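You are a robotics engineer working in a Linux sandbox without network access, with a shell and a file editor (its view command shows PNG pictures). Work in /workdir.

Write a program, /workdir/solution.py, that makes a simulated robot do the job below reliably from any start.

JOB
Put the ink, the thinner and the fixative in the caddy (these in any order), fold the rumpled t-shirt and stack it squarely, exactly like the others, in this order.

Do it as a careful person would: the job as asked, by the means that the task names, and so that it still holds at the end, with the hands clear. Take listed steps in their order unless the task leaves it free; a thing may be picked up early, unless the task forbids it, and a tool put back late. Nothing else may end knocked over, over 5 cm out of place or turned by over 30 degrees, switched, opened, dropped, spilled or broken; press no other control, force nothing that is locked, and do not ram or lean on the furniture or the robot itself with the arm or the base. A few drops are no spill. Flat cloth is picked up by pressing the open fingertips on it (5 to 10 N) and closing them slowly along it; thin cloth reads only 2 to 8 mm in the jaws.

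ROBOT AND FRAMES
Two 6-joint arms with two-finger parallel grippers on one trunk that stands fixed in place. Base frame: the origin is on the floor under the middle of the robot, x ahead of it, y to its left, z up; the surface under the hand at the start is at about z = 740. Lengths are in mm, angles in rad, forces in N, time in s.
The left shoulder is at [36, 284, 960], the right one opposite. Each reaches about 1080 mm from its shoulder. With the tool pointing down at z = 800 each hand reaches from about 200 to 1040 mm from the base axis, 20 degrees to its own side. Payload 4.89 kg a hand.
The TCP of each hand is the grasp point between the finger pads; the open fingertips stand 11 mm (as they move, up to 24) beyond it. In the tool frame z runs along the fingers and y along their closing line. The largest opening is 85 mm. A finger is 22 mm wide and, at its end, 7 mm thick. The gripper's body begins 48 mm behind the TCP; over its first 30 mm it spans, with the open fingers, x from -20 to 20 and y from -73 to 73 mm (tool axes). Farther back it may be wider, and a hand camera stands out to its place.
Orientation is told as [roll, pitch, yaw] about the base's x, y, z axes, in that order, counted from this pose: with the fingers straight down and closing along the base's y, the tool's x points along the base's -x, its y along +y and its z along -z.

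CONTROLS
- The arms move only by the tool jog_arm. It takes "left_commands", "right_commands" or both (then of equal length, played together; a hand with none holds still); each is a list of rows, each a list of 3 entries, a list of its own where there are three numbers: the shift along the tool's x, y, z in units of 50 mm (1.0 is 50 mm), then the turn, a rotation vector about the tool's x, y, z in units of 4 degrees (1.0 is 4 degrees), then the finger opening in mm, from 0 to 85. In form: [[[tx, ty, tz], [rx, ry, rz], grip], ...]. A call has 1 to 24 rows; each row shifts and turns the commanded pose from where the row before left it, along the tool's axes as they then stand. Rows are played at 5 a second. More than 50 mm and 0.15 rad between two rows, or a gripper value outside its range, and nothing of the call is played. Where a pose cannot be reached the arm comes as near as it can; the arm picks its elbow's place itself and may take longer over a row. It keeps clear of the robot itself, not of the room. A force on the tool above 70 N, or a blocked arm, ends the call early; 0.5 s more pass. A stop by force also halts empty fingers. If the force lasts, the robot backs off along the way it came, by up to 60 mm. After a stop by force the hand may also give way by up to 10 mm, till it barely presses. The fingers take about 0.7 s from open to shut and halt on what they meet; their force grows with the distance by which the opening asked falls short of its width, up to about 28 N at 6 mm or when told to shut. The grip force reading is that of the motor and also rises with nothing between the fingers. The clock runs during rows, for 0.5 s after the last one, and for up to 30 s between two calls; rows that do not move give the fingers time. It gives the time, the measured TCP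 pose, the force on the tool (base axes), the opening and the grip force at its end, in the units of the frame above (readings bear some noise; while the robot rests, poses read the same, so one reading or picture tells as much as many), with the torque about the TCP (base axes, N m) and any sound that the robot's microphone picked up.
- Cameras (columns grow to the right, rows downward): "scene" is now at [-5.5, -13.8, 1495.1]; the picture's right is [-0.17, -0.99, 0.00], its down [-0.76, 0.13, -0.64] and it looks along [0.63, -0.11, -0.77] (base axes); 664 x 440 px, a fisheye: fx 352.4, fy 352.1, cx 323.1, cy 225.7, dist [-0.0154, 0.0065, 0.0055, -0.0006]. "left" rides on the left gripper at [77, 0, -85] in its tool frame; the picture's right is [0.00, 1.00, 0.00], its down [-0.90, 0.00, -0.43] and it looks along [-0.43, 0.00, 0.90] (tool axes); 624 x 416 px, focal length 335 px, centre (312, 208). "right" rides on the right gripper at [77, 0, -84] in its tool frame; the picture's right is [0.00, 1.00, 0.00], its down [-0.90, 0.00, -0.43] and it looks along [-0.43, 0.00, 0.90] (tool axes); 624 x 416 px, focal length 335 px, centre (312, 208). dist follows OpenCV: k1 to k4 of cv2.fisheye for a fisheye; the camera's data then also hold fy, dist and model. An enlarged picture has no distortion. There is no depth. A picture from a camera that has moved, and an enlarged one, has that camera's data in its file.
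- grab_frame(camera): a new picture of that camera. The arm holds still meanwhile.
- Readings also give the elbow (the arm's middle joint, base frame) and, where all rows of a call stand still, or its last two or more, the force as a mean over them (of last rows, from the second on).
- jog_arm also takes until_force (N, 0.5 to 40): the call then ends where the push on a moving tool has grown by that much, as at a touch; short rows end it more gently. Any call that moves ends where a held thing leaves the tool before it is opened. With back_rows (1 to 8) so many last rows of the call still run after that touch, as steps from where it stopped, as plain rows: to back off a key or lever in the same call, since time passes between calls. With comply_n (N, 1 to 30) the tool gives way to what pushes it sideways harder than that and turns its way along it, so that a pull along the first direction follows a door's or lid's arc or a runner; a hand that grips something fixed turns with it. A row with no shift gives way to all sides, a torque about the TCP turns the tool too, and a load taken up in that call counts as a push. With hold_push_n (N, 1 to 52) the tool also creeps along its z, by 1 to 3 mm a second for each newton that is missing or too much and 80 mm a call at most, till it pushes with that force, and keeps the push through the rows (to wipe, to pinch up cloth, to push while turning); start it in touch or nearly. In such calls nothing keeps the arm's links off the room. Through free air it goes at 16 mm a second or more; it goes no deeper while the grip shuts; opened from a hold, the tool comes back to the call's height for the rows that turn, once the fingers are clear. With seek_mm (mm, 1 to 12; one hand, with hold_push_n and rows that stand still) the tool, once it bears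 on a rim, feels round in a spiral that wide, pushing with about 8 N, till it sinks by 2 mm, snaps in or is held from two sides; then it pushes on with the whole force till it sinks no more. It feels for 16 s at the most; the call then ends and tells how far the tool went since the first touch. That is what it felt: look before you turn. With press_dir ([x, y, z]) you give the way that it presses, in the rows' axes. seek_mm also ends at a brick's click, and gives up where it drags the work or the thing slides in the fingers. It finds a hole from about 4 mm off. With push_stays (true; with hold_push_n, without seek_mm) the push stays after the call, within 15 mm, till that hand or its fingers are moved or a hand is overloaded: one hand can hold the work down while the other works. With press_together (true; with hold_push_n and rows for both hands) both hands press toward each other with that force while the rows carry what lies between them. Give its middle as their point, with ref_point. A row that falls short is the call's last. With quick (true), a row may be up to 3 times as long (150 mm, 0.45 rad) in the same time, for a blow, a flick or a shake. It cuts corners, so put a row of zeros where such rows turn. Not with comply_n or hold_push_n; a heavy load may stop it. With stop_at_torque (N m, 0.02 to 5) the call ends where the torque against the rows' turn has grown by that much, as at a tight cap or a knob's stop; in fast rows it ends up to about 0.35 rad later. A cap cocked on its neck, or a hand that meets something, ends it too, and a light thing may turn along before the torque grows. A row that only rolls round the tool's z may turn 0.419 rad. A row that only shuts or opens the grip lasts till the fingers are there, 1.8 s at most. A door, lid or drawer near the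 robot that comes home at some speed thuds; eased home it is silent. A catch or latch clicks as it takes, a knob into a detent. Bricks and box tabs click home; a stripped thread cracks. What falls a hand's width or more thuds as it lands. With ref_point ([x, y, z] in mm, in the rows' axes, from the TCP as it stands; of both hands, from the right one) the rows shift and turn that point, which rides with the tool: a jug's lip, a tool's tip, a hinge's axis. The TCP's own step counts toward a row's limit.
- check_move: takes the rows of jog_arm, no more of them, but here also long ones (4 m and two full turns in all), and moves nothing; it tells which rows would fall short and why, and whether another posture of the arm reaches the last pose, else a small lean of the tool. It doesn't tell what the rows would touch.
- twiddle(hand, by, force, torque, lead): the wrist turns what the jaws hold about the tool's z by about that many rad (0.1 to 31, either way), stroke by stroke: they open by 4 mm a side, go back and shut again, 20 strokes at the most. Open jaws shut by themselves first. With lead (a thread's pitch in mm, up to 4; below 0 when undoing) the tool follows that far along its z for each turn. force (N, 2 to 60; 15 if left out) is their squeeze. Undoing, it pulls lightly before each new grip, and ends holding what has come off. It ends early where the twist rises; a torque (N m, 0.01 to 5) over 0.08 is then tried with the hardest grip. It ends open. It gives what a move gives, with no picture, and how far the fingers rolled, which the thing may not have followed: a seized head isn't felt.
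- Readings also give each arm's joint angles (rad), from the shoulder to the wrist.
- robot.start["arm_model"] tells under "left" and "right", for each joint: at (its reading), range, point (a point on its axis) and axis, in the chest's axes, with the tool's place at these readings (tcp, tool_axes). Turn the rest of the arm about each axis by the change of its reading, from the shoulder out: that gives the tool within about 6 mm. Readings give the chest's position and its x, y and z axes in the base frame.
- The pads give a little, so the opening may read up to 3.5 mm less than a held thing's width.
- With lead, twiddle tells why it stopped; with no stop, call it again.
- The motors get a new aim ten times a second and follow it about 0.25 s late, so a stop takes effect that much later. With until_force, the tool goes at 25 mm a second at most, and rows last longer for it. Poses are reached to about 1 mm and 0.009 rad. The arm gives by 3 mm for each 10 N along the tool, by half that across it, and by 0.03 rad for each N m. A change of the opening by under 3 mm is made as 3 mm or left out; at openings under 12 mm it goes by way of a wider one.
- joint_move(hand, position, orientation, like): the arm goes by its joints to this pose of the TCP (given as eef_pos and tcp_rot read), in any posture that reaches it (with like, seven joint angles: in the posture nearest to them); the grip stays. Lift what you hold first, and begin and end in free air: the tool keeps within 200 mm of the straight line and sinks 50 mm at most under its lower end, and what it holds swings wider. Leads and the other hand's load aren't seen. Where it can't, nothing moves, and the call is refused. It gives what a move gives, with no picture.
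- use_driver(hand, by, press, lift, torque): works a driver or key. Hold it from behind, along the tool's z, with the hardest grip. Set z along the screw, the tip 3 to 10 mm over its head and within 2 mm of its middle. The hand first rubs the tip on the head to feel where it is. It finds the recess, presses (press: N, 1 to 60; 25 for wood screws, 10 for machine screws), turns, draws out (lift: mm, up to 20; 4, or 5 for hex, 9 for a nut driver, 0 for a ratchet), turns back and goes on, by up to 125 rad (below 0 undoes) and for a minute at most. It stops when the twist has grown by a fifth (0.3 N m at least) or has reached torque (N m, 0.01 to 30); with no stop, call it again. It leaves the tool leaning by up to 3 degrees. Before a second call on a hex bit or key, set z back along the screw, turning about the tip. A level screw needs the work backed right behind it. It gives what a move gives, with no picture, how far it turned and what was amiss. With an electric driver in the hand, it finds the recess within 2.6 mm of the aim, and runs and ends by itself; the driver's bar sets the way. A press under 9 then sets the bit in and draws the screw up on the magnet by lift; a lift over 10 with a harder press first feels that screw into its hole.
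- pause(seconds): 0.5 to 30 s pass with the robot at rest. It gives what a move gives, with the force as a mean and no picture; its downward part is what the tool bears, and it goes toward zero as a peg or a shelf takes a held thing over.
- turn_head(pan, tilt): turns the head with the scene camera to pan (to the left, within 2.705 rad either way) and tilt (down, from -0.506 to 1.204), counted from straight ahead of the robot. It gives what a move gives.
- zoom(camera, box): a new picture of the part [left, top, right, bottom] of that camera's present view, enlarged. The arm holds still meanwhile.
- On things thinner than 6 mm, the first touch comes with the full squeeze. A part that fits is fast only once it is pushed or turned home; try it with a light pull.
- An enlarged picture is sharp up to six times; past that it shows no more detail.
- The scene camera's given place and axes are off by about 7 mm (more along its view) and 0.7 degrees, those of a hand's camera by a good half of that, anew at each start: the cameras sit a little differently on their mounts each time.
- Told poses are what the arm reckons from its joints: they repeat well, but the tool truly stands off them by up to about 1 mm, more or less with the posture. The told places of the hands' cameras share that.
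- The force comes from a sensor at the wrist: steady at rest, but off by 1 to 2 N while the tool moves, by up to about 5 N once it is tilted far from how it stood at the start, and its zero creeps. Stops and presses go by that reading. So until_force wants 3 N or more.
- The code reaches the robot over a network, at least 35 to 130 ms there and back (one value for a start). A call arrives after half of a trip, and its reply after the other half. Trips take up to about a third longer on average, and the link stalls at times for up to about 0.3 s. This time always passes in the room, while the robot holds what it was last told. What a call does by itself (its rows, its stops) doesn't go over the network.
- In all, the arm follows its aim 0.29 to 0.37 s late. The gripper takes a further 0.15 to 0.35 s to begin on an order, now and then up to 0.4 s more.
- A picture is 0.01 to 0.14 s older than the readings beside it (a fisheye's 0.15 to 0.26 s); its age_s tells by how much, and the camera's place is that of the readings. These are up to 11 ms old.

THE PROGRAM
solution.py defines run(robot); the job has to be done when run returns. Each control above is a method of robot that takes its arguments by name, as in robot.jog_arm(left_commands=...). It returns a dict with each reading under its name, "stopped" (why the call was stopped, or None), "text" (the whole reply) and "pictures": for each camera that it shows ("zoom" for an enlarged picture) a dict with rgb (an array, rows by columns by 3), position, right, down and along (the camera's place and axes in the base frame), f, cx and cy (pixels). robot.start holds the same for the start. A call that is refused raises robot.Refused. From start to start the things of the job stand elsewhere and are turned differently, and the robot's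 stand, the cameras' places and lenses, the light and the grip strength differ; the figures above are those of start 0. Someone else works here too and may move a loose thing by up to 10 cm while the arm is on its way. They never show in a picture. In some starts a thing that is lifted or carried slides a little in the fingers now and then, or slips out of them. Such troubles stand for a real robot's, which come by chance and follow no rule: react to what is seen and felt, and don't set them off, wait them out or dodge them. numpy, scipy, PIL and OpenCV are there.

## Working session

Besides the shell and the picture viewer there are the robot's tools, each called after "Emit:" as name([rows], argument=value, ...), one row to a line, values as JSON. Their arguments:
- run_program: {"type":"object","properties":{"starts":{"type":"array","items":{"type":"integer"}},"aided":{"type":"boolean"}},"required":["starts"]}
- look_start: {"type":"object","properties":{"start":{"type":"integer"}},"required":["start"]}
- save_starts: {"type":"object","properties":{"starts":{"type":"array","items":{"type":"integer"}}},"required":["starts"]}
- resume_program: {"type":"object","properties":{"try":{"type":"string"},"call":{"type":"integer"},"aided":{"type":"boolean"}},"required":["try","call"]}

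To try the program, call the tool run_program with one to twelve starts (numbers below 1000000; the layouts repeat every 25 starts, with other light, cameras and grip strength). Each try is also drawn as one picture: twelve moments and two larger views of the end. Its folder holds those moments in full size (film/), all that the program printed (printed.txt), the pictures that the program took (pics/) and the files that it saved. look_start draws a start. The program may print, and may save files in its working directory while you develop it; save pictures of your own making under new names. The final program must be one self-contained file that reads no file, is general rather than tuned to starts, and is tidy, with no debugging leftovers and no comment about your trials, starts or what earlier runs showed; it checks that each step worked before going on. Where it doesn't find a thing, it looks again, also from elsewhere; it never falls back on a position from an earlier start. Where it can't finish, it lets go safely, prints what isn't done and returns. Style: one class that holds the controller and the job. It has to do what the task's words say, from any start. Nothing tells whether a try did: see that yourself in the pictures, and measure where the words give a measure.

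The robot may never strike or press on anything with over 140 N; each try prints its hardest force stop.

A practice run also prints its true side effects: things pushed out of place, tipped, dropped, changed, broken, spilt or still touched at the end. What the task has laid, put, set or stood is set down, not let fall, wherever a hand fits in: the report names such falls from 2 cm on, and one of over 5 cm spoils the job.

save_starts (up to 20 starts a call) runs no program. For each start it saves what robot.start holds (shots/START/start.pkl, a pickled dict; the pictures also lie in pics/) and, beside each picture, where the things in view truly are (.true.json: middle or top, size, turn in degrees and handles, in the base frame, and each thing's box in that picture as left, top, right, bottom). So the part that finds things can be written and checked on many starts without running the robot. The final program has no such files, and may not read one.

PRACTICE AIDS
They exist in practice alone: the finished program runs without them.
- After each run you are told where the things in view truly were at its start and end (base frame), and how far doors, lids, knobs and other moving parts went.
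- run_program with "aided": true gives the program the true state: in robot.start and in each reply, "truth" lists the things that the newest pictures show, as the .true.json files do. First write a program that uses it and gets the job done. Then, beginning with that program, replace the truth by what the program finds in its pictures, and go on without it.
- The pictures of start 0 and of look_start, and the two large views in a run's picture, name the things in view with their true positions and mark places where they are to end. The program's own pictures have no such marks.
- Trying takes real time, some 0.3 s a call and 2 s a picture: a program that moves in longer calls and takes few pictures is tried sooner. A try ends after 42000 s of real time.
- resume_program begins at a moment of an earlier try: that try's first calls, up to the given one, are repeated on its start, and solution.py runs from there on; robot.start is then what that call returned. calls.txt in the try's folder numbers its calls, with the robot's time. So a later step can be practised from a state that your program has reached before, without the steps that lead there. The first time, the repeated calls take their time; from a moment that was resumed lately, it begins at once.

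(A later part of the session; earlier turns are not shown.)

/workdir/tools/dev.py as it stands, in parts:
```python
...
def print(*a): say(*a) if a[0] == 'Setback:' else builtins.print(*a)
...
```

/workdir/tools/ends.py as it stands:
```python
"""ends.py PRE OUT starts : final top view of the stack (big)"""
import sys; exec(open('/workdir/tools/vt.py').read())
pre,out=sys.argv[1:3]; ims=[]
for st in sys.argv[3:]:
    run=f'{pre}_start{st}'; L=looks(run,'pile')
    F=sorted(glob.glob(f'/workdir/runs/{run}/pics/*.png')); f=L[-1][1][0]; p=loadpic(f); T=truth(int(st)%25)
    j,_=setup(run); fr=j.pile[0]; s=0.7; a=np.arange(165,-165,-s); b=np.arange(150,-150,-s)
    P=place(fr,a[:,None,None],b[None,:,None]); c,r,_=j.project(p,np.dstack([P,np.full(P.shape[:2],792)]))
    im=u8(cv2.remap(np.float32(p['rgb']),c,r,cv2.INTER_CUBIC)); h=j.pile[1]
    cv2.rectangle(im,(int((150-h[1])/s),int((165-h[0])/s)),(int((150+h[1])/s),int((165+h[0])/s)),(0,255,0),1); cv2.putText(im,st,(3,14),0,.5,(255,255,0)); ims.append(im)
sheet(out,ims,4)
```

```bash
cd /workdir; grep -v "stow_\|survey/travel\|PIC\|bottles" runs/016_start152/log.txt | sed -n '30,175p' | cut -c1-230
```

```text
40 t=68.9 r=231 stow/grip_bottle/travel n10  | l [ 430  560 1080    0    0  -60] F[ 0.  -0.2 -0.2] w85.1 g0 | r [738  25 870   0   0  44] F[0.  0.1 0.7] w60.0 g0   
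41 t=69.8 r=233 stow/grip_bottle n1  | r [738  25 830   0   0  44] F[0.5 0.4 0.9] w60.0 g0   
42 t=72.8 r=239 stow/grip_bottle n2  | r [737  25 777   0   0  44] F[0.7 0.2 1. ] w60.0 g0   
43 t=75.1 r=245 stow/grip_bottle n1  | r [737  25 777   0   0  44] F[ 0.8 -0.1  1.1] w29.2 g32   
44 t=77.4 r=252 stow/set_down n8  | r [ 766 -161  824    0    0   44] F[0.2 0.2 0. ] w29.2 g32   
45 t=78.4 r=255 stow/set_down n1  | r [ 765 -161  824    0    0   44] F[0.4 0.2 0. ] w29.2 g32   
46 t=81.3 r=265 stow/set_down n2  | r [ 765 -161  780    0    0   44] F[0.8 0.3 1.6] w29.2 g32  STOP stopped in row 2 (right hand): the force on the tool changed by as much as was asked; the commanded pose now lies on the row's li
47 t=82.7 r=270 stow/set_down/let_go n1  | r [ 765 -161  780    0    0   44] F[0.8 0.4 0.9] w43.9 g0   
48 t=83.8 r=273 stow/set_down/let_go n2  | r [ 764 -161  870    0    0   44] F[0.3 0.2 0.2] w43.9 g0   
49 t=86.8 r=282 find_things/overview/travel n11  | l [ 430  559 1080    0    0  -60] F[-0.1 -0.3  0.2] w85.1 g0 | r [ 431 -451 1080    0    0   60] F[ 0.8  0.4 -0.1] w43.9 g0   
   measure_caddy {'ink': ([ 769.2, -164.5]), 'thinner': ([ 691.8, -238. ]), 'fixative': ([ 732., -199.])}
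   pile 777.0 (array([512.6,  32.9]), np.float64(-41.9), array([209.8, 180.6]))
   work_place (([620., 252.]), ([ 0.9, -0.3]))
   fold_place (([620., 252.]), ([ 0.9, -0.3]))
58 t=106.3 r=340 flatten/look_at_shirt/overview/travel n14  | l [ 431  559 1077    0   -1  -60] F[-0.2 -0.6  0. ] w60.5 g0 | r [ 429 -450 1079    0    0   60] F[0.9 0.3 0. ] w60.0 g0   
   cloth True [ 901.1 -341.3] ('area', 38744, 'rect', array([231.9, 206.5]), 'print', np.float64(0.0))
   cloth True [ 866.4 -324.4] ('area', 31236, 'rect', array([247.4, 169.8]), 'print', np.float64(0.0))
   find_hem None
   plan {'right': array([ 871. , -215.3])} -> {'right': array([900.5, -47.9, 748. ,  -0. ,  -0. ])}
   room 38 {'right': array([ 871., -215.,  740.,   -0.,   -0.,   88.,    0.])}
65 t=114.8 r=373 flatten/fetch/grasp/travel n5  | l [ 431  561 1080    0    1  -60] F[-0.3 -0.4 -0.4] w60.5 g0 | r [ 872 -215  870    0    0   88] F[0.7 0.1 0.7] w36.1 g0   
66 t=116.4 r=404 flatten/fetch/grasp/pinch n4  | r [ 871 -215  743    0    0   87] F[-0.6  0.   6.6] w36.3 g1   
67 t=122.1 r=1291 flatten/fetch/grasp/pinch n1  | r [ 871 -215  744    0    0   87] F[-1.6  0.3  8.1] w3.9 g12   
68 t=123.1 r=1399 flatten/fetch/grasp/pinch n1  | r [ 870 -215  752    0    0   87] F[0.5 0.  0.4] w3.9 g11   
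69 t=125.9 r=1527 flatten/fetch/carry n10  | r [900 -48 749   2   1  88] F[ 0.8 -0.1  1.1] w3.9 g12   
70 t=127.3 r=1577 flatten/fetch/let_go n1  | r [900 -48 748   2   1  88] F[0.4 0.2 0.9] w32.0 g0   
71 t=128.7 r=1603 flatten/fetch/let_go n3  | r [897 -49 870   4   1  88] F[0.1 0.  0.1] w32.0 g0   
   cloth True [ 879.2 -215.4] ('area', 41396, 'rect', array([319.7, 193.1]), 'print', np.float64(0.0))
   find_hem None
   work_place (([998., 112.]), ([1., 0.]))
   sleeves_place (([998., 112.]), ([1., 0.]))
   plan {'left': array([899.7, -57.3]), 'right': array([ 914.3, -348.3])} -> {'left': array([998., 317., 747.]), 'right': array([998., -93., 747.])}
   room 27 {'left': array([900., -57., 740.,   0.,   0., -42.,   0.]), 'right': array([ 914., -348.,  740.,    0.,    0.,  -87.,    0.])}
78 t=141.7 r=1643 flatten/spread/grasp/travel n24  | l [857 -22 881  11  -5 -43] F[ 0.4 -0.7 -0.5] w36.3 g0 | r [ 912 -335  877    0    0  -79] F[0.8 0.3 0.2] w36.1 g0 gap35  
79 t=143.0 r=1648 flatten/spread/grasp/travel n1  | l [875 -46 873  12  -5 -42] F[ 0.6 -1.   0.1] w36.3 g0 | r [ 915 -348  869    0    0  -87] F[-0.2  0.2  0.5] w36.1 g0 gap26  
80 t=144.6 r=1673 flatten/spread/grasp/pinch n4  | l [900 -58 747  12  -5 -42] F[-1.   0.2  6.3] w36.3 g1 | r [ 915 -348  742    0    0  -87] F[0.6 0.2 3.5] w36.1 g0 gap26  
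81 t=150.3 r=2034 flatten/spread/grasp/pinch n1  | l [900 -60 747  12  -5 -42] F[-0.8 -1.7  5.9] w6.9 g5 | r [ 915 -348  743    0    0  -87] F[0.  0.4 5.6] w3.9 g10 gap26  
82 t=151.3 r=2102 flatten/spread/grasp/pinch n1  | l [900 -58 755  12  -5 -42] F[ 0.3 -1.3 -0.4] w6.0 g3 | r [ 915 -348  752    0    0  -87] F[ 0.3 -0.3 -0.2] w3.9 g10 gap25  
83 t=154.8 r=2272 flatten/spread/carry n13  | l [ 851  128 1230   21   -5  -42] F[ 1.4 -1.6 -1.2] w6.0 g4 | r [ 863 -165 1229   22    3  -87] F[ 0.5 -0.3  0.1] w3.9 g10   
84 t=159.1 r=2435 flatten/spread/pull_taut n3  | l [ 846  209 1231   21   -5  -42] F[ 1.4 -1.2 -0.7] w3.2 g2 | r [ 868 -246 1230   22    3  -87] F[0.2 0.6 0.1] w3.9 g10  STOP stopped in row 3 (right hand): the force on the tool ch
   pull_taut 433.69344351801976
86 t=164.7 r=2624 flatten/spread/carry_on/carry n23  | l [997 329 746   7   0 -45] F[-1.2 -1.  -0.5] w0.0 g22 | r [ 997 -103  748   18    3  -89] F[-0.2  0.   1.2] w3.7 g10   
!!! SETBACK the cloth slipped out ['flatten', 'spread', 'carry_on', 'carry']
Setback: the cloth slipped out
87 t=166.5 r=2697 flatten/recover/let_go n1  | l [997 329 747   7   0 -45] F[ 0.  -0.9 -0.4] w43.7 g0 | r [ 997 -102  749   18    4  -89] F[0.4 0.3 3.2] w43.7 g0   
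88 t=167.9 r=2739 flatten/recover/let_go n3  | l [983 328 869   7   0 -45] F[-0.3 -0.1 -0.5] w43.7 g0 | r [ 958 -110  869   18    3  -89] F[0.9 0.4 0.4] w43.7 g0   
   cloth True [775.8 -85.6] ('area', 38116, 'rect', array([407.8, 175.8]), 'print', np.float64(552.0))
   find_hem None
   plan {'right': array([993.3, -94.7])} -> {'right': array([846.1,  -9.7, 748. ,   0. ,  -0. ])}
   room 58 {'right': array([993., -95., 740.,   0.,  -0.,  -2.,   0.])}
96 t=182.6 r=2780 flatten/fetch/grasp/travel n14  | l [ 431  560 1080    0    0  -60] F[-0.6 -0.4 -0.2] w43.7 g0 | r [ 953 -103  869   18    4   -2] F[0.5 0.2 0.5] w35.6 g0   
97 t=184.2 r=2794 flatten/fetch/grasp/pinch n4  | r [993 -94 745  17   3  -2] F[-0.2 -0.4  0.8] w35.6 g0   
98 t=185.8 r=2841 flatten/fetch/grasp/pinch n1  | r [993 -94 746  17   4  -2] F[0.8 0.5 3. ] w3.2 g32   
99 t=186.8 r=2870 flatten/fetch/grasp/pinch n1  | r [992 -94 757  17   3  -2] F[0.6 0.2 0.3] w3.2 g31   
100 t=189.5 r=2970 flatten/fetch/carry n10  | r [848 -10 750   1   0  -3] F[ 1.9 -1.5  5.3] w3.2 g32   
101 t=192.0 r=3053 flatten/fetch/let_go n1  | r [847 -10 751   0   0  -3] F[0.4 0.3 1.5] w32.0 g0   
102 t=193.4 r=3091 flatten/fetch/let_go n3  | r [846 -10 866   0   0  -3] F[0.1 0.4 0.2] w32.0 g0   
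   cloth True [746.4 -77.5] ('area', 33144, 'rect', array([326.1, 156.7]), 'print', np.float64(400.0))
   find_hem None
   work_place (([998., 112.]), ([1., 0.]))
   sleeves_place (([998., 112.]), ([1., 0.]))
   plan {'left': array([ 626., -189.]), 'right': array([872. , -10.3])} -> {'left': array([998., 317., 747.]), 'right': array([998., -93., 747.])}
   room -68 {'left': array([ 626., -189.,  740.,    0.,    0.,   36.,    0.]), 'right': array([872., -10., 740.,   0.,   0.,  36.,   0.])}
!!! SETBACK no room for the hands ['flatten', 'spread', 'grasp', 'grasp', 'best_tracks']
Setback: no room for the hands
   plan {'left': array([834.7,  13.7])} -> {'left': array([834.7,  13.7, 740. ])}
   room 65 {'left': array([ 835.,   14.,  740.,    0.,    0., -129.,    0.])}
109 t=208.4 r=3140 flatten/start_afresh/move_clear/grasp/travel n16  | l [ 837   16  872    0    0 -128] F[-1.  -0.2  0.1] w35.6 g0 | r [ 433 -451 1077    0    0   60] F[ 0.   0.3 -0.3] w60.5 g0   
110 t=210.0 r=3160 flatten/start_afresh/move_clear/grasp/pinch n4  | l [ 835   13  741    0    0 -129] F[-1.2 -0.9  3.7] w36.1 g0   
111 t=215.8 r=3539 flatten/start_afresh/move_clear/grasp/pinch n1  | l [ 836   12  742    0    0 -129] F[ 0.8 -2.3  5.8] w6.0 g9   
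112 t=218.4 r=3697 flatten/start_afresh/move_clear/grasp/pinch n1  | l [ 835   12  752    0    0 -129] F[-0.6 -0.7 -0.5] w4.8 g32   
   work_place (([956., 434.]), ([0.7, 0.7]))
113 t=221.0 r=3816 flatten/start_afresh/move_clear/trail n1  | r [ 432 -451 1077    0    0   60] F[0.3 0.3 0.2] w36.3 g0   
114 t=222.4 r=3878 flatten/start_afresh/move_clear/trail/travel n3  | l [ 834   12  870    0    0 -129] F[-0.3 -0.4 -0.9] w4.8 g31   
115 t=223.4 r=3916 flatten/start_afresh/move_clear/trail/travel n1  | l [ 836   12  870    0    0 -129] F[-0.7 -0.3 -0.6] w4.8 g32 | r [ 430 -451 1081    0    0   60] F[ 0.2  0.2 -0.5] w36.3 g0   
116 t=229.0 r=4080 flatten/start_afresh/move_clear/trail/carry_on/carry n24  | l [ 842  319  960    1    0 -129] F[-0.4 -1.2 -0.2] w4.4 g31   
117 t=231.0 r=4147 flatten/start_afresh/move_clear/trail/carry_on/carry n6  | l [ 956  434  748    0    0 -129] F[-0.3 -0.8 -0.3] w4.4 g31   
118 t=232.6 r=4192 flatten/start_afresh/move_clear/trail/let_go n1  | l [ 956  434  748    0    0 -129] F[-0.7 -0.8  0.5] w32.4 g0   
119 t=234.0 r=4223 flatten/start_afresh/move_clear/trail/let_go n3  | l [ 956  434  870    0    0 -129] F[-0.6 -0.4 -0.5] w32.4 g0   
120 t=237.6 r=4232 flatten/look_at_shirt/overview/travel n13  | l [ 430  559 1080    0    0  -60] F[-0.5 -0.7 -0.2] w32.4 g0 | r [ 430 -450 1081    0    0   60] F[0.2 0.5 0. ] w36.3 g0   
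   cloth True [833.2 267.5] ('area', 54864, 'rect', array([466.1, 156.3]), 'print', np.float64(512.0))
   cloth True [799.5 266.7] ('area', 49932, 'rect', array([454.4, 156.7]), 'print', np.float64(2904.0))
   find_hem None
   work_place (([998., 112.]), ([1., 0.]))
   sleeves_place (([998., 112.]), ([1., 0.]))
   plan {'left': array([956.3, 437. ]), 'right': array([672. , 125.7])} -> {'left': array([998., 317., 747.]), 'right': array([998., -93., 747.])}
   room 49 {'left': array([ 956.,  437.,  740.,    0.,    0., -132.,    0.]), 'right': array([672., 126., 740.,   0.,   0.,  48.,   0.])}
129 t=251.8 r=4272 flatten/spread/grasp/travel n15  | l [ 957  437  870    1    0 -132] F[-0.2 -0.4 -0.2] w36.3 g0 | r [674 126 870   0   0  47] F[-0.2 -0.2  0.1] w36.3 g0   
130 t=254.3 r=4318 flatten/spread/grasp/pinch n4  | l [ 957  438  741    0    0 -133] F[-0.8 -1.1  1.8] w36.8 g0 | r [672 126 741   0   0  47] F[0.1 0.3 2.8] w36.3 g0   
131 t=255.9 r=4409 flatten/spread/grasp/pinch n1  | l [ 957  437  742    0    0 -133] F[-0.1 -1.3  3.4] w4.4 g32 | r [672 125 742   0   0  47] F[ 1.2 -1.2  4.5] w3.9 g32   
132 t=257.0 r=4464 flatten/spread/grasp/pinch n1  | l [ 957  438  752    0    0 -133] F[-0.6 -0.2 -0.6] w4.4 g32 | r [672 125 752   0   0  47] F[ 0.2  0.3 -0.2] w3.9 g32   
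133 t=261.3 r=4628 flatten/spread/carry n13  | l [ 772  359 1231    1    0 -125] F[-0.5 -0.3 -0.6] w4.4 g32 | r [ 530   13 1230    0    0   55] F[ 0.5  0.6 -0.2] w3.9 g32   
134 t=264.1 r=4794 flatten/spread/pull_taut n2  | l [ 795  393 1230    4    0 -125] F[-1.9 -2.2 -0.6] w4.4 g32 | r [ 505  -21 1231    0    0   55] F[1.7 2.2 0.1] w3.9 g31  STOP stopped in row 2 (left hand): the force on the tool c
   pull_taut 483.5274749621035
136 t=269.9 r=5021 flatten/spread/carry_on/carry n23  | l [995 356 747   6   0 -90] F[-0.6 -1.4 -0.4] w4.4 g32 | r [ 998 -132  747   16    2   90] F[0.  1.1 1.1] w3.9 g32   
137 t=271.7 r=5075 flatten/spread/let_go n1  | l [995 356 747   6   0 -90] F[-0.3 -0.3 -0.4] w32.4 g0 | r [ 998 -132  747   16    2   90] F[-0.1 -0.1  0.6] w32.0 g0   
138 t=273.1 r=5106 flatten/spread/let_go n3  | l [983 355 869   6   1 -90] F[-0.3 -0.5 -0.5] w32.4 g0 | r [ 963 -137  870   16    2   90] F[0.7 0.1 0. ] w32.0 g0   
   cloth True [873.1 129. ] ('area', 112416, 'rect', array([507.9, 322.8]), 'print', np.float64(1552.0))
   find_hem [([702., -24.]), ([710., 286.])]
   centred (([1028.9,  117.4]), ([-1. ,  0.1]))
   flat_frame None
   work_place (([998., 112.]), ([1., 0.]))
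   sleeves_place (([998., 112.]), ([1., 0.]))
   plan {'left': array([726.7, 282.3]), 'right': array([716. , -16.3])} -> {'left': array([1071.8,  241.9,  747. ]), 'right': array([972.6, -30.6, 747. ])}
   room 36 {'left': array([727., 282., 740.,   0.,   0., -92.,   0.]), 'right': array([716., -16., 740.,   0.,   0.,  88.,   0.])}
145 t=285.7 r=5142 flatten/spread/grasp/travel n13  | l [728 282 869   0   0 -93] F[-0.3 -0.7 -0.2] w36.3 g0 | r [715 -16 869   0   0  88] F[-0.3 -0.3  0.2] w36.1 g0   
146 t=287.3 r=5158 flatten/spread/grasp/pinch n4  | l [727 283 741   0   0 -92] F[-1.1 -0.2  3.6] w36.3 g0 | r [717 -16 742   0   0  88] F[-0.3  0.6  3.4] w36.1 g0   
147 t=288.8 r=5210 flatten/spread/grasp/pinch n1  | l [728 283 742   0   0 -92] F[ 0.3 -0.3  4.4] w2.3 g32 | r [717 -16 743   0   0  88] F[0.9 0.  4. ] w2.3 g32   
148 t=289.8 r=5248 flatten/spread/grasp/pinch n1  | l [727 283 752   0   0 -92] F[-0.8 -1.1 -0.8] w2.3 g32 | r [717 -16 752   0   0  88] F[ 0.4  0.1 -0.4] w2.3 g32   
149 t=293.2 r=5368 flatten/spread/carry n13  | l [ 680  358 1280    0    0  -92] F[-0.3 -0.3 -0.6] w2.3 g32 | r [ 672   63 1280   15    8   88] F[ 0.9 -0.2 -0.2] w2.3 g32   
150 t=295.0 r=5436 flatten/spread/pull_taut n3  | l [ 681  374 1280    0    0  -92] F[-0.7 -2.4  0.1] w2.3 g32 | r [ 670   47 1281   15    8   88] F[0.9 2.4 0. ] w2.3 g32  STOP stopped in row 1 (right hand): the force on the tool 
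   pull_taut 304.75928819458136
152 t=300.7 r=5707 flatten/spread/carry_on/carry n24  | l [1074  250  748   29    0 -110] F[-0.2 -1.2  1.3] w2.3 g32 | r [971 -35 747  17   5  70] F[0.1 0.9 1. ] w2.3 g32   
153 t=302.1 r=5758 flatten/spread/let_go n1  | l [1075  250  749   30    0 -110] F[ 0.2 -1.5  2.2] w33.1 g0 | r [972 -35 748  17   5  70] F[0.9 0.2 3.1] w32.4 g0   
154 t=303.7 r=5796 flatten/spread/let_go n4  | l [1006  252  868   29    0 -110] F[ 1.5 -2.1 -1.6] w32.4 g0 | r [934 -46 868  17   5  70] F[0.5 0.1 0.7] w32.4 g0   
   cloth True [850.7 181.1] ('area', 143044, 'rect', array([442. , 436.1]), 'print', np.float64(7760.0))
   find_hem [([1100.,  232.]), ([982., -50.])]
   centred (([640.5, 265.6]), ([ 0.9, -0.4]))
   flat_frame (([640.5, 265.6]), ([ 0.9, -0.4]))
   work_place (([816., 378.]), ([ 0., -1.]))
   fold_place (([816., 378.]), ([ 0., -1.]))
   plan {'left': array([1084.7,  231. ])} -> {'left': array([917.2, 260.5, 748. ,   0. ,  -0. ])}
   room 25 {'left': array([1085.,  231.,  740.,    0.,   -0.,    2.,    0.])}
161 t=317.6 r=5835 flatten/fetch/grasp/travel n15  | l [995 235 870  34  -1   2] F[ 1.8 -1.9 -1.9] w36.3 g0 | r [ 431 -450 1080    0    0   60] F[0.2 0.8 0.2] w32.4 g0   
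162 t=319.2 r=5847 flatten/fetch/grasp/pinch n4  | l [1085  231  748   34   -1    2] F[ 0.3 -1.7  1.4] w36.3 g0   
163 t=321.6 r=5908 flatten/fetch/grasp/pinch n1  | l [1085  230  748   35   -2    2] F[ 1.2 -0.4  0.9] w2.1 g31   
164 t=322.6 r=5958 flatten/fetch/grasp/pinch n1  | l [1085  230  758   35   -2    2] F[ 1.5 -1.8 -1.8] w2.1 g32   
165 t=326.3 r=6129 flatten/fetch/carry n10  | l [917 260 748   0   0   2] F[ 0.2 -0.4  1.3] w2.1 g32   
166 t=328.8 r=6201 flatten/fetch/let_go n1  | l [916 260 748   0   0   2] F[-0.5 -0.4  0.3] w32.0 g0   
167 t=330.2 r=6227 flatten/fetch/let_go n3  | l [917 259 870   0   0   2] F[-0.7 -0.3 -0.6] w32.0 g0   
   cloth True [823.  184.1] ('area', 123672, 'rect', array([485.3, 371.5]), 'print', np.float64(8132.0))
   find_hem [([986., 286.]), ([996., -36.])]
   centred (([620.6, 187.4]), ([ 1. , -0.1]))
   flat_frame None
   work_place (([998., 112.]), ([1., 0.]))
   sleeves_place (([998., 112.]), ([1., 0.]))
   plan {'left': array([972. , 278.7]), 'right': array([982.7, -22.7])} -> {'left': array([1071.8,  241.9,  747. ]), 'right': array([972.6, -30.6, 747. ])}
   room 41 {'left': array([972., 279., 740.,   0., -12., -88.,   0.]), 'right': array([983., -23., 740.,  -0.,  12.,  57.,   0.])}
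174 t=344.1 r=6269 flatten/spread/grasp/travel n15  | l [970 307 869   3 -12 -88] F[ 0.7 -0.6  0.4] w36.1 g0 | r [944 -64 871  17  17  57] F[0.8 0.1 1. ] w36.3 g0   
175 t=345.6 r=6285 flatten/spread/grasp/pinch n4  | l [971 279 744   1 -12 -88] F[ 0.4 -1.5  3.8] w36.3 g0 | r [983 -23 747  17  17  57] F[-0.1 -1.   4.1] w36.3 g0   
176 t=347.2 r=6345 flatten/spread/grasp/pinch n1  | l [971 278 745   1 -12 -88] F[ 0.4 -1.5  3.5] w3.7 g32 | r [982 -23 746  17  17  57] F[0.3 0.9 2.9] w2.1 g32   
177 t=349.1 r=6422 flatten/spread/grasp/pinch n1  | l [971 279 755   1 -12 -88] F[ 0.4 -0.9 -0.2] w3.7 g32 | r [982 -22 758  17  17  57] F[0.8 0.4 1. ] w2.1 g32   
178 t=352.7 r=6551 flatten/spread/carry n14  | l [ 782  280 1279    9  -13  -88] F[ 0.9 -1.2 -0.6] w3.7 g32 | r [ 795  -21 1279   19   19   57] F[1.2 0.2 0.7] w2.1 g32   
179 t=354.8 r=6623 flatten/spread/pull_taut n3  | l [ 781  303 1280    9  -13  -88] F[ 1.2 -3.2  0. ] w3.7 g32 | r [ 796  -45 1280   19   19   57] F[1.  1.8 1.7] w2.1 g32  STOP stopped in row 1 (left hand): the force on the tool c
   pull_taut 325.90532556656154
181 t=361.6 r=6806 flatten/spread/carry_on/carry n24  | l [ 951  307  853   14    0 -110] F[-0.7 -1.5 -0.7] w3.7 g32 | r [839  -1 853   6   2  35] F[0.4 0.8 0.1] w2.1 g32   
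```

```bash
cd /workdir; grep -h "stack/grasp/pinch\|fold_hem/grasp/pinch" runs/014_*/log.txt runs/016_*/log.txt | grep -o "[a-z_]*/grasp/pinch n[0-9]*\|w[0-9.]* g[0-9]*" | tr '\n' ' ' | sed 's/\(fold_hem\|stack\)\/grasp\/pinch/\n&/g' | awk '{ if ($3 != "" && substr($3,2)+0 < 15) print }' | awk 'NR%2==0' | sort | head -80
```

```text
fold_hem/grasp/pinch n1 w1.9 g31 w1.9 g30 
fold_hem/grasp/pinch n1 w1.9 g44 w2.7 g30 
fold_hem/grasp/pinch n1 w2.3 g31 w2.7 g31 
fold_hem/grasp/pinch n1 w2.9 g39 w2.4 g39 
fold_hem/grasp/pinch n1 w3.2 g22 w3.2 g22 
fold_hem/grasp/pinch n1 w3.2 g25 w4.3 g16 
fold_hem/grasp/pinch n1 w3.2 g26 w6.4 g15 
fold_hem/grasp/pinch n1 w3.5 g32 w4.5 g19 
fold_hem/grasp/pinch n1 w3.6 g24 w4.9 g25 
fold_hem/grasp/pinch n1 w3.8 g38 w1.9 g16 
fold_hem/grasp/pinch n1 w3.9 g24 w2.3 g24 
fold_hem/grasp/pinch n1 w4.0 g29 w3.5 g29 
fold_hem/grasp/pinch n1 w4.4 g34 w3.6 g33 
fold_hem/grasp/pinch n1 w4.5 g41 w5.9 g6 
fold_hem/grasp/pinch n1 w4.8 g17 w2.4 g26 
fold_hem/grasp/pinch n1 w4.8 g26 w4.0 g26 
fold_hem/grasp/pinch n1 w4.8 g31 w4.0 g6 
fold_hem/grasp/pinch n1 w5.2 g13 w4.4 g22 
stack/grasp/pinch n1 w0.8 g24 w6.8 g23 
stack/grasp/pinch n1 w5.5 g31 w7.0 g30 
stack/grasp/pinch n1 w5.6 g31 w6.4 g31 
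stack/grasp/pinch n1 w6.4 g22 w8.0 g13 
stack/grasp/pinch n1 w6.8 g18 w6.5 g29 
stack/grasp/pinch n1 w6.8 g18 w8.0 g28 
stack/grasp/pinch n1 w7.0 g37 w8.0 g32 
stack/grasp/pinch n1 w7.2 g19 w7.5 g26 
stack/grasp/pinch n1 w7.2 g22 w7.9 g24 
stack/grasp/pinch n1 w7.2 g33 w6.0 g38 
stack/grasp/pinch n1 w7.3 g41 w8.0 g25 
stack/grasp/pinch n1 w7.6 g15 w6.4 g22 
stack/grasp/pinch n1 w7.6 g16 w7.6 g19 
stack/grasp/pinch n1 w7.6 g16 w8.4 g24 
stack/grasp/pinch n1 w7.6 g26 w7.6 g31 
stack/grasp/pinch n1 w8.0 g29 w8.0 g24 
stack/grasp/pinch n1 w8.8 g26 w8.2 g17 
```

```bash
cd /workdir; cat > /tmp/grips.py <<'E'
import glob,re
for f in sorted(glob.glob('runs/01[146]_*/log.txt')):
    L=open(f).read().split('\n'); prev=None; out=[]
    calls=[l for l in L if re.match(r'\d+ t=',l) and ' n' in l and 'PIC' not in l or l.startswith('!!!')]
    for i,l in enumerate(calls):
        if '/pinch' in l and i+1<len(calls) and '/pinch' not in calls[i+1] and not l.startswith('!!!'):
            t=lambda x:float(re.search(r't=([\d.]+)',x)[1])
            wg=lambda x:' '.join('%s/%s'%m for m in re.findall(r'w([\d.]+) g(\d+)',x))
            Fz=lambda x:' '.join(m.split()[-1] for m in re.findall(r'F\[([^\]]+)\]',x))
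            name=[w for w in l.split()[3].split('/') if w not in('flatten','grasp','pinch')]
            rest=[]
            for x in calls[i+1:]:
                if x.startswith('!!!'): rest.append('SETBACK '+x[12:30]); break
                if 'let_go' in x or 'grasp' in x: break
                rest.append(wg(x))
            gs=[int(g) for g in re.findall(r' g(\d+)',l)]
            if min(gs)<14 or any('SETB' in r for r in rest):
                print(f[5:17],name[-1] if name else '', 'F',Fz(calls[i-2]),'dt %.1f'%(t(calls[i-1])-t(calls[i-2])),wg(calls[i-1]),'dt %.1f'%(t(l)-t(calls[i-1])),wg(l),'->',' | '.join(rest))
E
python3 /tmp/grips.py | cut -c1-200; grep -c "/pinch" runs/016_*/log.txt | head -3; ls runs/016_start152 | head -30; sed -n 66,68p runs/016_start152/calls.txt | cut -c1-600
```

```text
011_start75/ spread F 0.2 5.8 dt 5.6 2.9/43 4.8/10 dt 1.0 2.9/42 4.4/10 -> 2.9/43 4.4/8 | 2.9/43 4.4/8 | 2.9/43 4.0/8 | 2.9/43 4.0/8
011_start76/ spread F 4.7 6.6 dt 5.7 4.1/4 4.1/30 dt 0.8 4.1/5 4.1/29 -> 4.1/4 4.1/30 | 4.1/4 4.1/30 | 4.1/4 4.1/30 | 3.6/5 4.1/29
011_start76/ spread F 6.1 4.1 dt 5.6 5.5/4 4.3/7 dt 2.4 3.1/29 4.1/8 -> 3.1/30 4.1/6 | 3.1/30 4.1/6 | 3.1/30 4.1/6
011_start76/ fetch F 6.6 dt 5.7 2.9/8 dt 1.7 2.9/8 -> 2.9/8
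011_start76/ spread F 7. 6.1 dt 1.5 3.1/30 2.4/30 dt 0.8 3.1/29 2.4/30 -> 2.9/30 2.4/30 | SETBACK the arms would mee
011_start78/ spread F 4. 1.8 dt 5.7 3.6/8 3.1/24 dt 1.9 3.6/8 2.9/24 -> 3.6/8 2.9/24 | 3.6/8 2.9/24 | 3.6/8 2.9/24 | 3.6/8 2.9/23
011_start78/ fold_hem F 8.3 1.8 dt 3.2 7.5/13 3.6/24 dt 0.9 6.8/11 3.6/24 -> 6.8/11 3.6/24
011_start79/ spread F 4.8 5.6 dt 5.7 3.2/23 7.0/4 dt 0.9 3.2/23 6.4/2 -> 3.2/22 4.5/23 | 3.2/22 4.5/23 | 3.2/23 4.5/23 | 3.2/23 4.5/23
011_start79/ fold_side F 7. 4.5 dt 5.7 3.8/7 6.4/3 dt 1.6 3.8/7 3.5/23 -> 3.8/7 3.2/23
011_start79/ fold_side F 6.5 1. dt 5.7 2.6/23 3.2/10 dt 0.8 2.6/23 3.2/10 -> 2.6/23 3.2/10
011_start81/ fold_hem F 2.8 5.3 dt 5.8 2.4/44 6.1/6 dt 1.7 2.4/44 5.6/5 -> 2.4/44 5.6/5
011_start82/ fetch F 4.9 dt 5.7 4.8/4 dt 0.9 4.4/3 -> 4.4/4
011_start82/ fold_side F 2.2 5. dt 5.7 2.8/34 4.0/12 dt 0.9 2.4/34 4.0/12 -> 2.4/34 4.0/11
011_start84/ spread F -0.1 -0.1 dt 6.0 36.0/0 35.7/0 dt 1.7 36.0/0 35.7/0 -> SETBACK the fingers met so
011_start84/ spread F -0.1 9.7 dt 5.7 2.8/12 1.8/36 dt 1.9 2.8/12 1.8/37 -> 2.8/12 1.8/36 | 2.8/13 1.8/37 | 2.8/12 1.8/36 | 2.8/12 1.8/36
011_start85/ spread F 1.8 4.4 dt 5.7 3.7/15 4.8/11 dt 1.8 3.7/16 4.8/11 -> 3.7/15 4.8/10 | 3.7/15 4.8/10 | 3.3/15 4.4/9 | 3.3/15 4.4/8
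011_start85/ fold_side F 9.3 4.2 dt 5.7 3.0/43 3.3/13 dt 1.0 3.0/43 3.3/13 -> 3.0/43 3.3/13
011_start88/ stack F 2.2 5.7 dt 5.8 8.0/14 7.0/28 dt 1.0 8.0/12 6.7/27 -> 8.0/12 6.7/27 | 8.3/14 6.7/27
011_start91/ fold_side F 6.8 2.3 dt 5.8 4.5/6 3.5/7 dt 0.9 3.8/5 3.5/7 -> 3.8/6 3.5/8
011_start91/ stack F 6.2 4.5 dt 5.8 8.3/11 8.0/26 dt 0.9 8.0/10 7.7/25 -> 8.0/9 7.0/23 | 8.3/11 7.0/24
011_start97/ spread F 2.7 6.4 dt 5.7 3.5/10 5.9/5 dt 2.3 3.5/10 3.1/34 -> 3.5/10 3.1/34 | 3.5/10 3.1/34 | 3.5/10 3.1/34 | 3.5/10 3.1/34
011_start97/ spread F 11.2 3.4 dt 5.7 2.1/33 4.9/6 dt 1.0 2.1/34 4.5/5 -> 2.1/34 4.5/6 | 2.1/34 4.5/6 | 2.1/34 4.5/5
011_start97/ fold_hem F 5.8 1.7 dt 5.6 4.5/12 3.1/32 dt 0.9 3.8/10 3.1/32 -> 3.8/10 3.1/31
011_start98/ spread F 7.6 3.3 dt 5.8 5.9/19 3.6/13 dt 2.7 5.3/37 3.6/13 -> 5.3/37 3.6/13 | 5.3/37 3.6/12 | 5.3/37 3.6/12 | 5.3/37 3.6/12
011_start98/ fold_side F 1.9 dt 1.9 0.0/30 dt 1.1 0.0/30 -> SETBACK the pinch doesn't 
011_start98/ fold_side F 7.3 3.2 dt 5.8 3.6/37 4.0/10 dt 1.9 3.6/37 4.0/10 -> 3.6/37 3.6/9
011_start98/ fold_side F 2. 3.6 dt 5.8 4.3/9 3.3/14 dt 1.9 4.0/9 3.3/14 -> 4.0/8 3.3/13
014_start100 fold_side F 5.3 6.2 dt 5.8 4.0/24 4.3/7 dt 0.9 4.0/25 4.3/7 -> 3.6/24 4.0/6
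014_start105 spread F 3. 4.7 dt 5.7 3.5/11 4.3/31 dt 1.1 3.5/10 3.9/31 -> 3.5/11 3.9/31 | 3.5/10 3.9/30 | 3.5/10 3.9/31 | 3.5/10 3.9/31
014_start106 spread F 8.9 4.5 dt 5.7 4.5/9 3.2/29 dt 1.9 3.5/8 3.2/29 -> 3.5/8 3.2/29 | 3.5/8 3.2/28 | 3.5/7 3.2/29 | 3.5/8 3.2/28
014_start113 spread F 1.3 1.1 dt 5.7 4.0/13 4.8/5 dt 1.7 3.6/22 4.8/5 -> 3.6/22 4.8/4 | 3.6/21 4.8/5 | 3.6/21 4.8/5
014_start113 fold_side F 6. 1.9 dt 5.7 3.6/9 3.2/16 dt 1.1 3.6/9 2.8/17 -> 3.6/8 2.8/17
014_start113 fold_hem F 5.8 2.9 dt 2.3 6.0/13 4.8/13 dt 1.6 5.2/13 4.4/22 -> 4.8/22 4.4/22
014_start113 stack F 4.1 4.5 dt 2.9 7.2/22 8.4/14 dt 0.9 6.4/22 8.0/13 -> 6.4/22 8.0/13 | 6.4/22 8.0/13
014_start118 spread F -0.1 -0.5 dt 5.6 36.1/0 36.1/0 dt 1.5 36.1/0 36.5/0 -> SETBACK the fingers met so
014_start118 spread F 0.1 0. dt 5.7 36.1/0 36.5/0 dt 1.8 36.1/0 36.5/0 -> SETBACK the fingers met so
014_start118 move_clear F 6.8 dt 5.8 5.3/9 dt 0.9 5.3/7 -> 36.5/0 | 5.3/8 | 5.3/8 36.5/0 | 5.3/8 | 5.3/7
014_start118 fold_side F 6.7 dt 5.8 5.3/6 dt 0.9 5.3/6 -> 5.3/6
014_start121 spread F 7.2 3.8 dt 5.7 8.1/16 4.3/4 dt 0.9 7.6/16 4.3/5 -> 7.6/16 4.3/4 | 7.3/16 4.1/5 | 7.3/15 4.1/4 | 7.3/15 4.1/3
014_start121 fold_side F -1. dt 5.7 7.3/3 dt 0.9 6.8/2 -> 4.3/22
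014_start123 fetch F 5.5 dt 5.7 4.3/7 dt 0.9 4.1/6 -> 4.1/6
014_start123 spread F 6.3 4.4 dt 5.7 6.7/12 3.2/22 dt 1.8 6.4/11 3.2/22 -> 6.4/12 3.2/22 | 6.4/11 3.2/22 | 6.4/11 3.2/22 | 6.4/11 3.2/22
016_start150 spread F 6.8 5. dt 5.8 4.5/11 2.8/32 dt 0.9 4.0/10 2.8/32 -> 4.0/10 2.8/32 | 4.0/11 2.8/32 | 4.0/10 2.5/32 | 4.0/10 2.5/31
016_start152 fetch F 6.6 dt 5.7 3.9/12 dt 1.0 3.9/11 -> 3.9/12
016_start152 spread F 6.3 3.5 dt 5.7 6.9/5 3.9/10 dt 1.0 6.0/3 3.9/10 -> 6.0/4 3.9/10 | 3.2/2 3.9/10 | 0.0/22 3.7/10 | SETBACK the cloth slipped 
016_start157 fold_hem F 2.1 1.5 dt 5.8 4.5/41 6.6/10 dt 0.9 4.5/41 5.9/6 -> 3.8/41 5.6/6
016_start160 fetch F 5.1 dt 5.7 4.8/6 dt 1.1 4.8/5 -> 4.8/5
016_start161 spread F 0.5 2.8 dt 5.8 3.6/12 7.2/4 dt 1.6 3.6/12 4.0/34 -> 3.6/11 4.0/34 | 3.6/11 4.0/34 | 3.6/11 4.0/34 | 3.6/11 4.0/33
016_start161 fold_flap F 2.4 dt 5.7 5.2/5 dt 1.0 4.8/4 -> 3.2/34
016_start163 spread F 5.6 0.4 dt 5.8 2.8/39 3.2/7 dt 0.9 2.8/38 3.2/7 -> 2.8/38 3.2/7 | 2.8/39 3.2/8 | 2.8/38 3.2/7 | 2.8/39 3.2/6
016_start163 spread F 7.4 5.4 dt 5.7 3.9/39 3.9/9 dt 1.0 3.9/39 3.9/9 -> 3.9/39 3.9/9 | 3.9/39 3.9/9 | 3.9/39 3.9/9 | 3.9/39 3.9/9
016_start166 spread F 5.6 7.3 dt 5.7 3.9/9 3.6/24 dt 0.9 3.6/8 3.6/24 -> 3.6/9 3.6/24 | 3.6/9 3.6/24 | 3.9/9 3.6/24
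016_start166 fold_flap F 6.9 dt 5.7 4.7/7 dt 0.9 3.6/4 -> 3.6/5
016_start166 stack F 7.3 2.2 dt 2.1 0.8/24 7.3/24 dt 0.9 0.8/24 6.8/23 -> 0.5/24 6.5/23 | SETBACK the cloth slipped 
016_start168 spread F 3. 1.5 dt 5.7 3.5/12 6.1/4 dt 1.5 3.5/12 3.5/38 -> 3.5/11 3.2/38 | 3.5/11 3.2/38 | 3.5/12 3.2/37 | 3.5/12 3.2/38
016_start172 fold_flap F 6. dt 5.7 3.6/9 dt 1.0 3.6/8 -> 3.6/8
016_start172 fold_hem F 8.7 5.1 dt 5.7 4.8/32 4.8/8 dt 1.0 4.8/31 4.0/6 -> 4.4/31 4.0/6
016_start173 fetch F 5.6 dt 5.7 4.1/8 dt 0.8 4.1/8 -> 4.1/9
016_start173 spread F 2.9 6.9 dt 5.7 3.7/10 3.3/38 dt 1.7 3.7/10 3.3/38 -> 3.7/10 3.3/38 | 3.7/9 3.3/39 | 3.7/9 3.3/37
016_start173 spread F 6.9 1.8 dt 5.6 4.8/5 3.0/38 dt 1.7 4.8/4 3.0/37 -> 4.8/4 3.0/38 | 4.8/3 3.0/38 | 4.8/4 3.0/38
016_start173 fetch F 2.5 dt 5.7 3.7/11 dt 1.0 3.7/11 -> 3.7/11
016_start173 spread F 4.4 3.7 dt 5.6 4.1/14 4.8/7 dt 1.7 4.1/13 4.8/5 -> 4.1/14 4.8/6 | 4.1/14 4.8/5 | 4.1/14 4.8/6
runs/016_start150/log.txt:26
runs/016_start152/log.txt:26
runs/016_start155/log.txt:26
calls.txt
film
film.png
log.txt
pics
printed.txt
solution.py
v057_pile.png
v064_cloth.png
v064_grip.png
v077_cloth.png
v077_grip.png
v095_cloth.png
v095_grip.png
v108_cloth.png
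v108_grip.png
v128_cloth.png
v128_grip.png
v144_cloth.png
v144_grip.png
v160_cloth.png
v160_grip.png
v173_cloth.png
v173_grip.png
v190_cloth.png
v190_grip.png
66 116.4 s jog_arm
67 122.1 s jog_arm
68 123.1 s jog_arm
```

```bash
cd /workdir; cat tools/final.py; python3 tools/final.py 014 100 101 105 106 107 110 111 113 122 2>&1 | cut -c1-220; python3 tools/final.py 016 150 155 157 161 168 172 2>&1 | cut -c1-220; python3 tools/ends.py 014 e14 100 101 105 106 107 110 111 113 122
```

```text
"""final.py PRE starts : truth of the stacked shirt in the pile's true frame"""
import sys,ast; exec(open('/workdir/tools/vt.py').read())
pre=sys.argv[1]
for st in sys.argv[2:]:
    run=f'{pre}_start{st}'; last=None
    for l in open(f'/workdir/runs/{run}/log.txt'):
        if 'own_corners' in l: last=ast.literal_eval(l[l.index('{'):])
    T=truth(int(st)%25); o=T.get('folded white t-shirt')
    if o: fr=np.array(o['centre'][:2]),way(o['yaw']+90)
    else: fr=setup(run)[0].pile[0]
    f=lambda p:'(%4.0f %4.0f %3.0f)'%(*local(fr,np.array(p[:2],float)),p[2]-740)
    print(st,'centre',f(last['centre']) if 'centre' in last else '','neck',f(last['neck']),'hem',*map(f,last['own_corners'][:2]),'cuffs',*map(f,last['own_corners'][2:]),'top',last['top_z']-740)
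100 centre (  -0   -3  56) neck ( 115   -3  41) hem (  92   23  45) (  96  -53  46) cuffs (  18   28  56) (  21  -25  60) top 82
101 centre ( -13    5  57) neck ( 112    7  43) hem (  62   73  45) (  62  -43  66) cuffs (  26   13  63) (  -8  -40  56) top 87
105 centre (  -6   -4  55) neck ( 107  -43  43) hem (  90  100  59) (  93  -58  45) cuffs (   7   38  65) (  25   48  64) top 83
106 centre ( -10    4  56) neck ( 109   11  43) hem (  84   45  47) (  74  -28  55) cuffs (   5   32  64) (   9   -9  50) top 80
107 centre (  -5    0  57) neck ( 112    8  43) hem (  89   81  43) (  70  -37  45) cuffs (  62   19  60) (  16  -40  64) top 78
110 centre (  -3   -1  54) neck ( 114   -6  43) hem (  69  110   3) (  89  -45  49) cuffs (  32   18  62) (  19   -9  54) top 90
111 centre ( -21   -3  56) neck (  94    1  43) hem (  54   35  53) (  62  -43  57) cuffs (   6  -48  56) (  -8   -4  51) top 83
113 centre (   0   -3  58) neck ( 124  -10  32) hem (  53   58  46) (  60  -47  53) cuffs (  54   27  58) (  43   -6  54) top 82
122 centre (   5    6  52) neck ( 124    3  21) hem (  76  117   7) (  74  -60  46) cuffs (  42   29  57) (  42  -36  56) top 84
150 centre ( -35  -11  59) neck (  80  -12  43) hem (  45   38  56) (  59  -47  52) cuffs (  -5   16  52) ( -66  -21  52) top 99
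155 centre ( -15   -3  59) neck (  94    9  46) hem (  79   74  45) (  80  -41  43) cuffs ( -24    9  58) ( -17  -18  46) top 83
157 centre ( -23    3  58) neck (  94    7  43) hem (  61   20  50) (  49  -29  52) cuffs (   7   16  64) ( -19  -20  54) top 89
161 centre ( -23    6  57) neck (  94    2  43) hem (  59   61  48) (  58  -43  49) cuffs ( -27   37  59) ( -12  -16  58) top 83
168 centre ( -15    6  56) neck ( 103    5  43) hem (  81   52  44) (  62  -19  56) cuffs ( -19   35  66) ( -17  -15  57) top 80
172 centre ( -28    6  55) neck (  86   14  43) hem (  65   24  53) (  72  -40  53) cuffs ( -28   28  61) ( -30   -2  53) top 77
```

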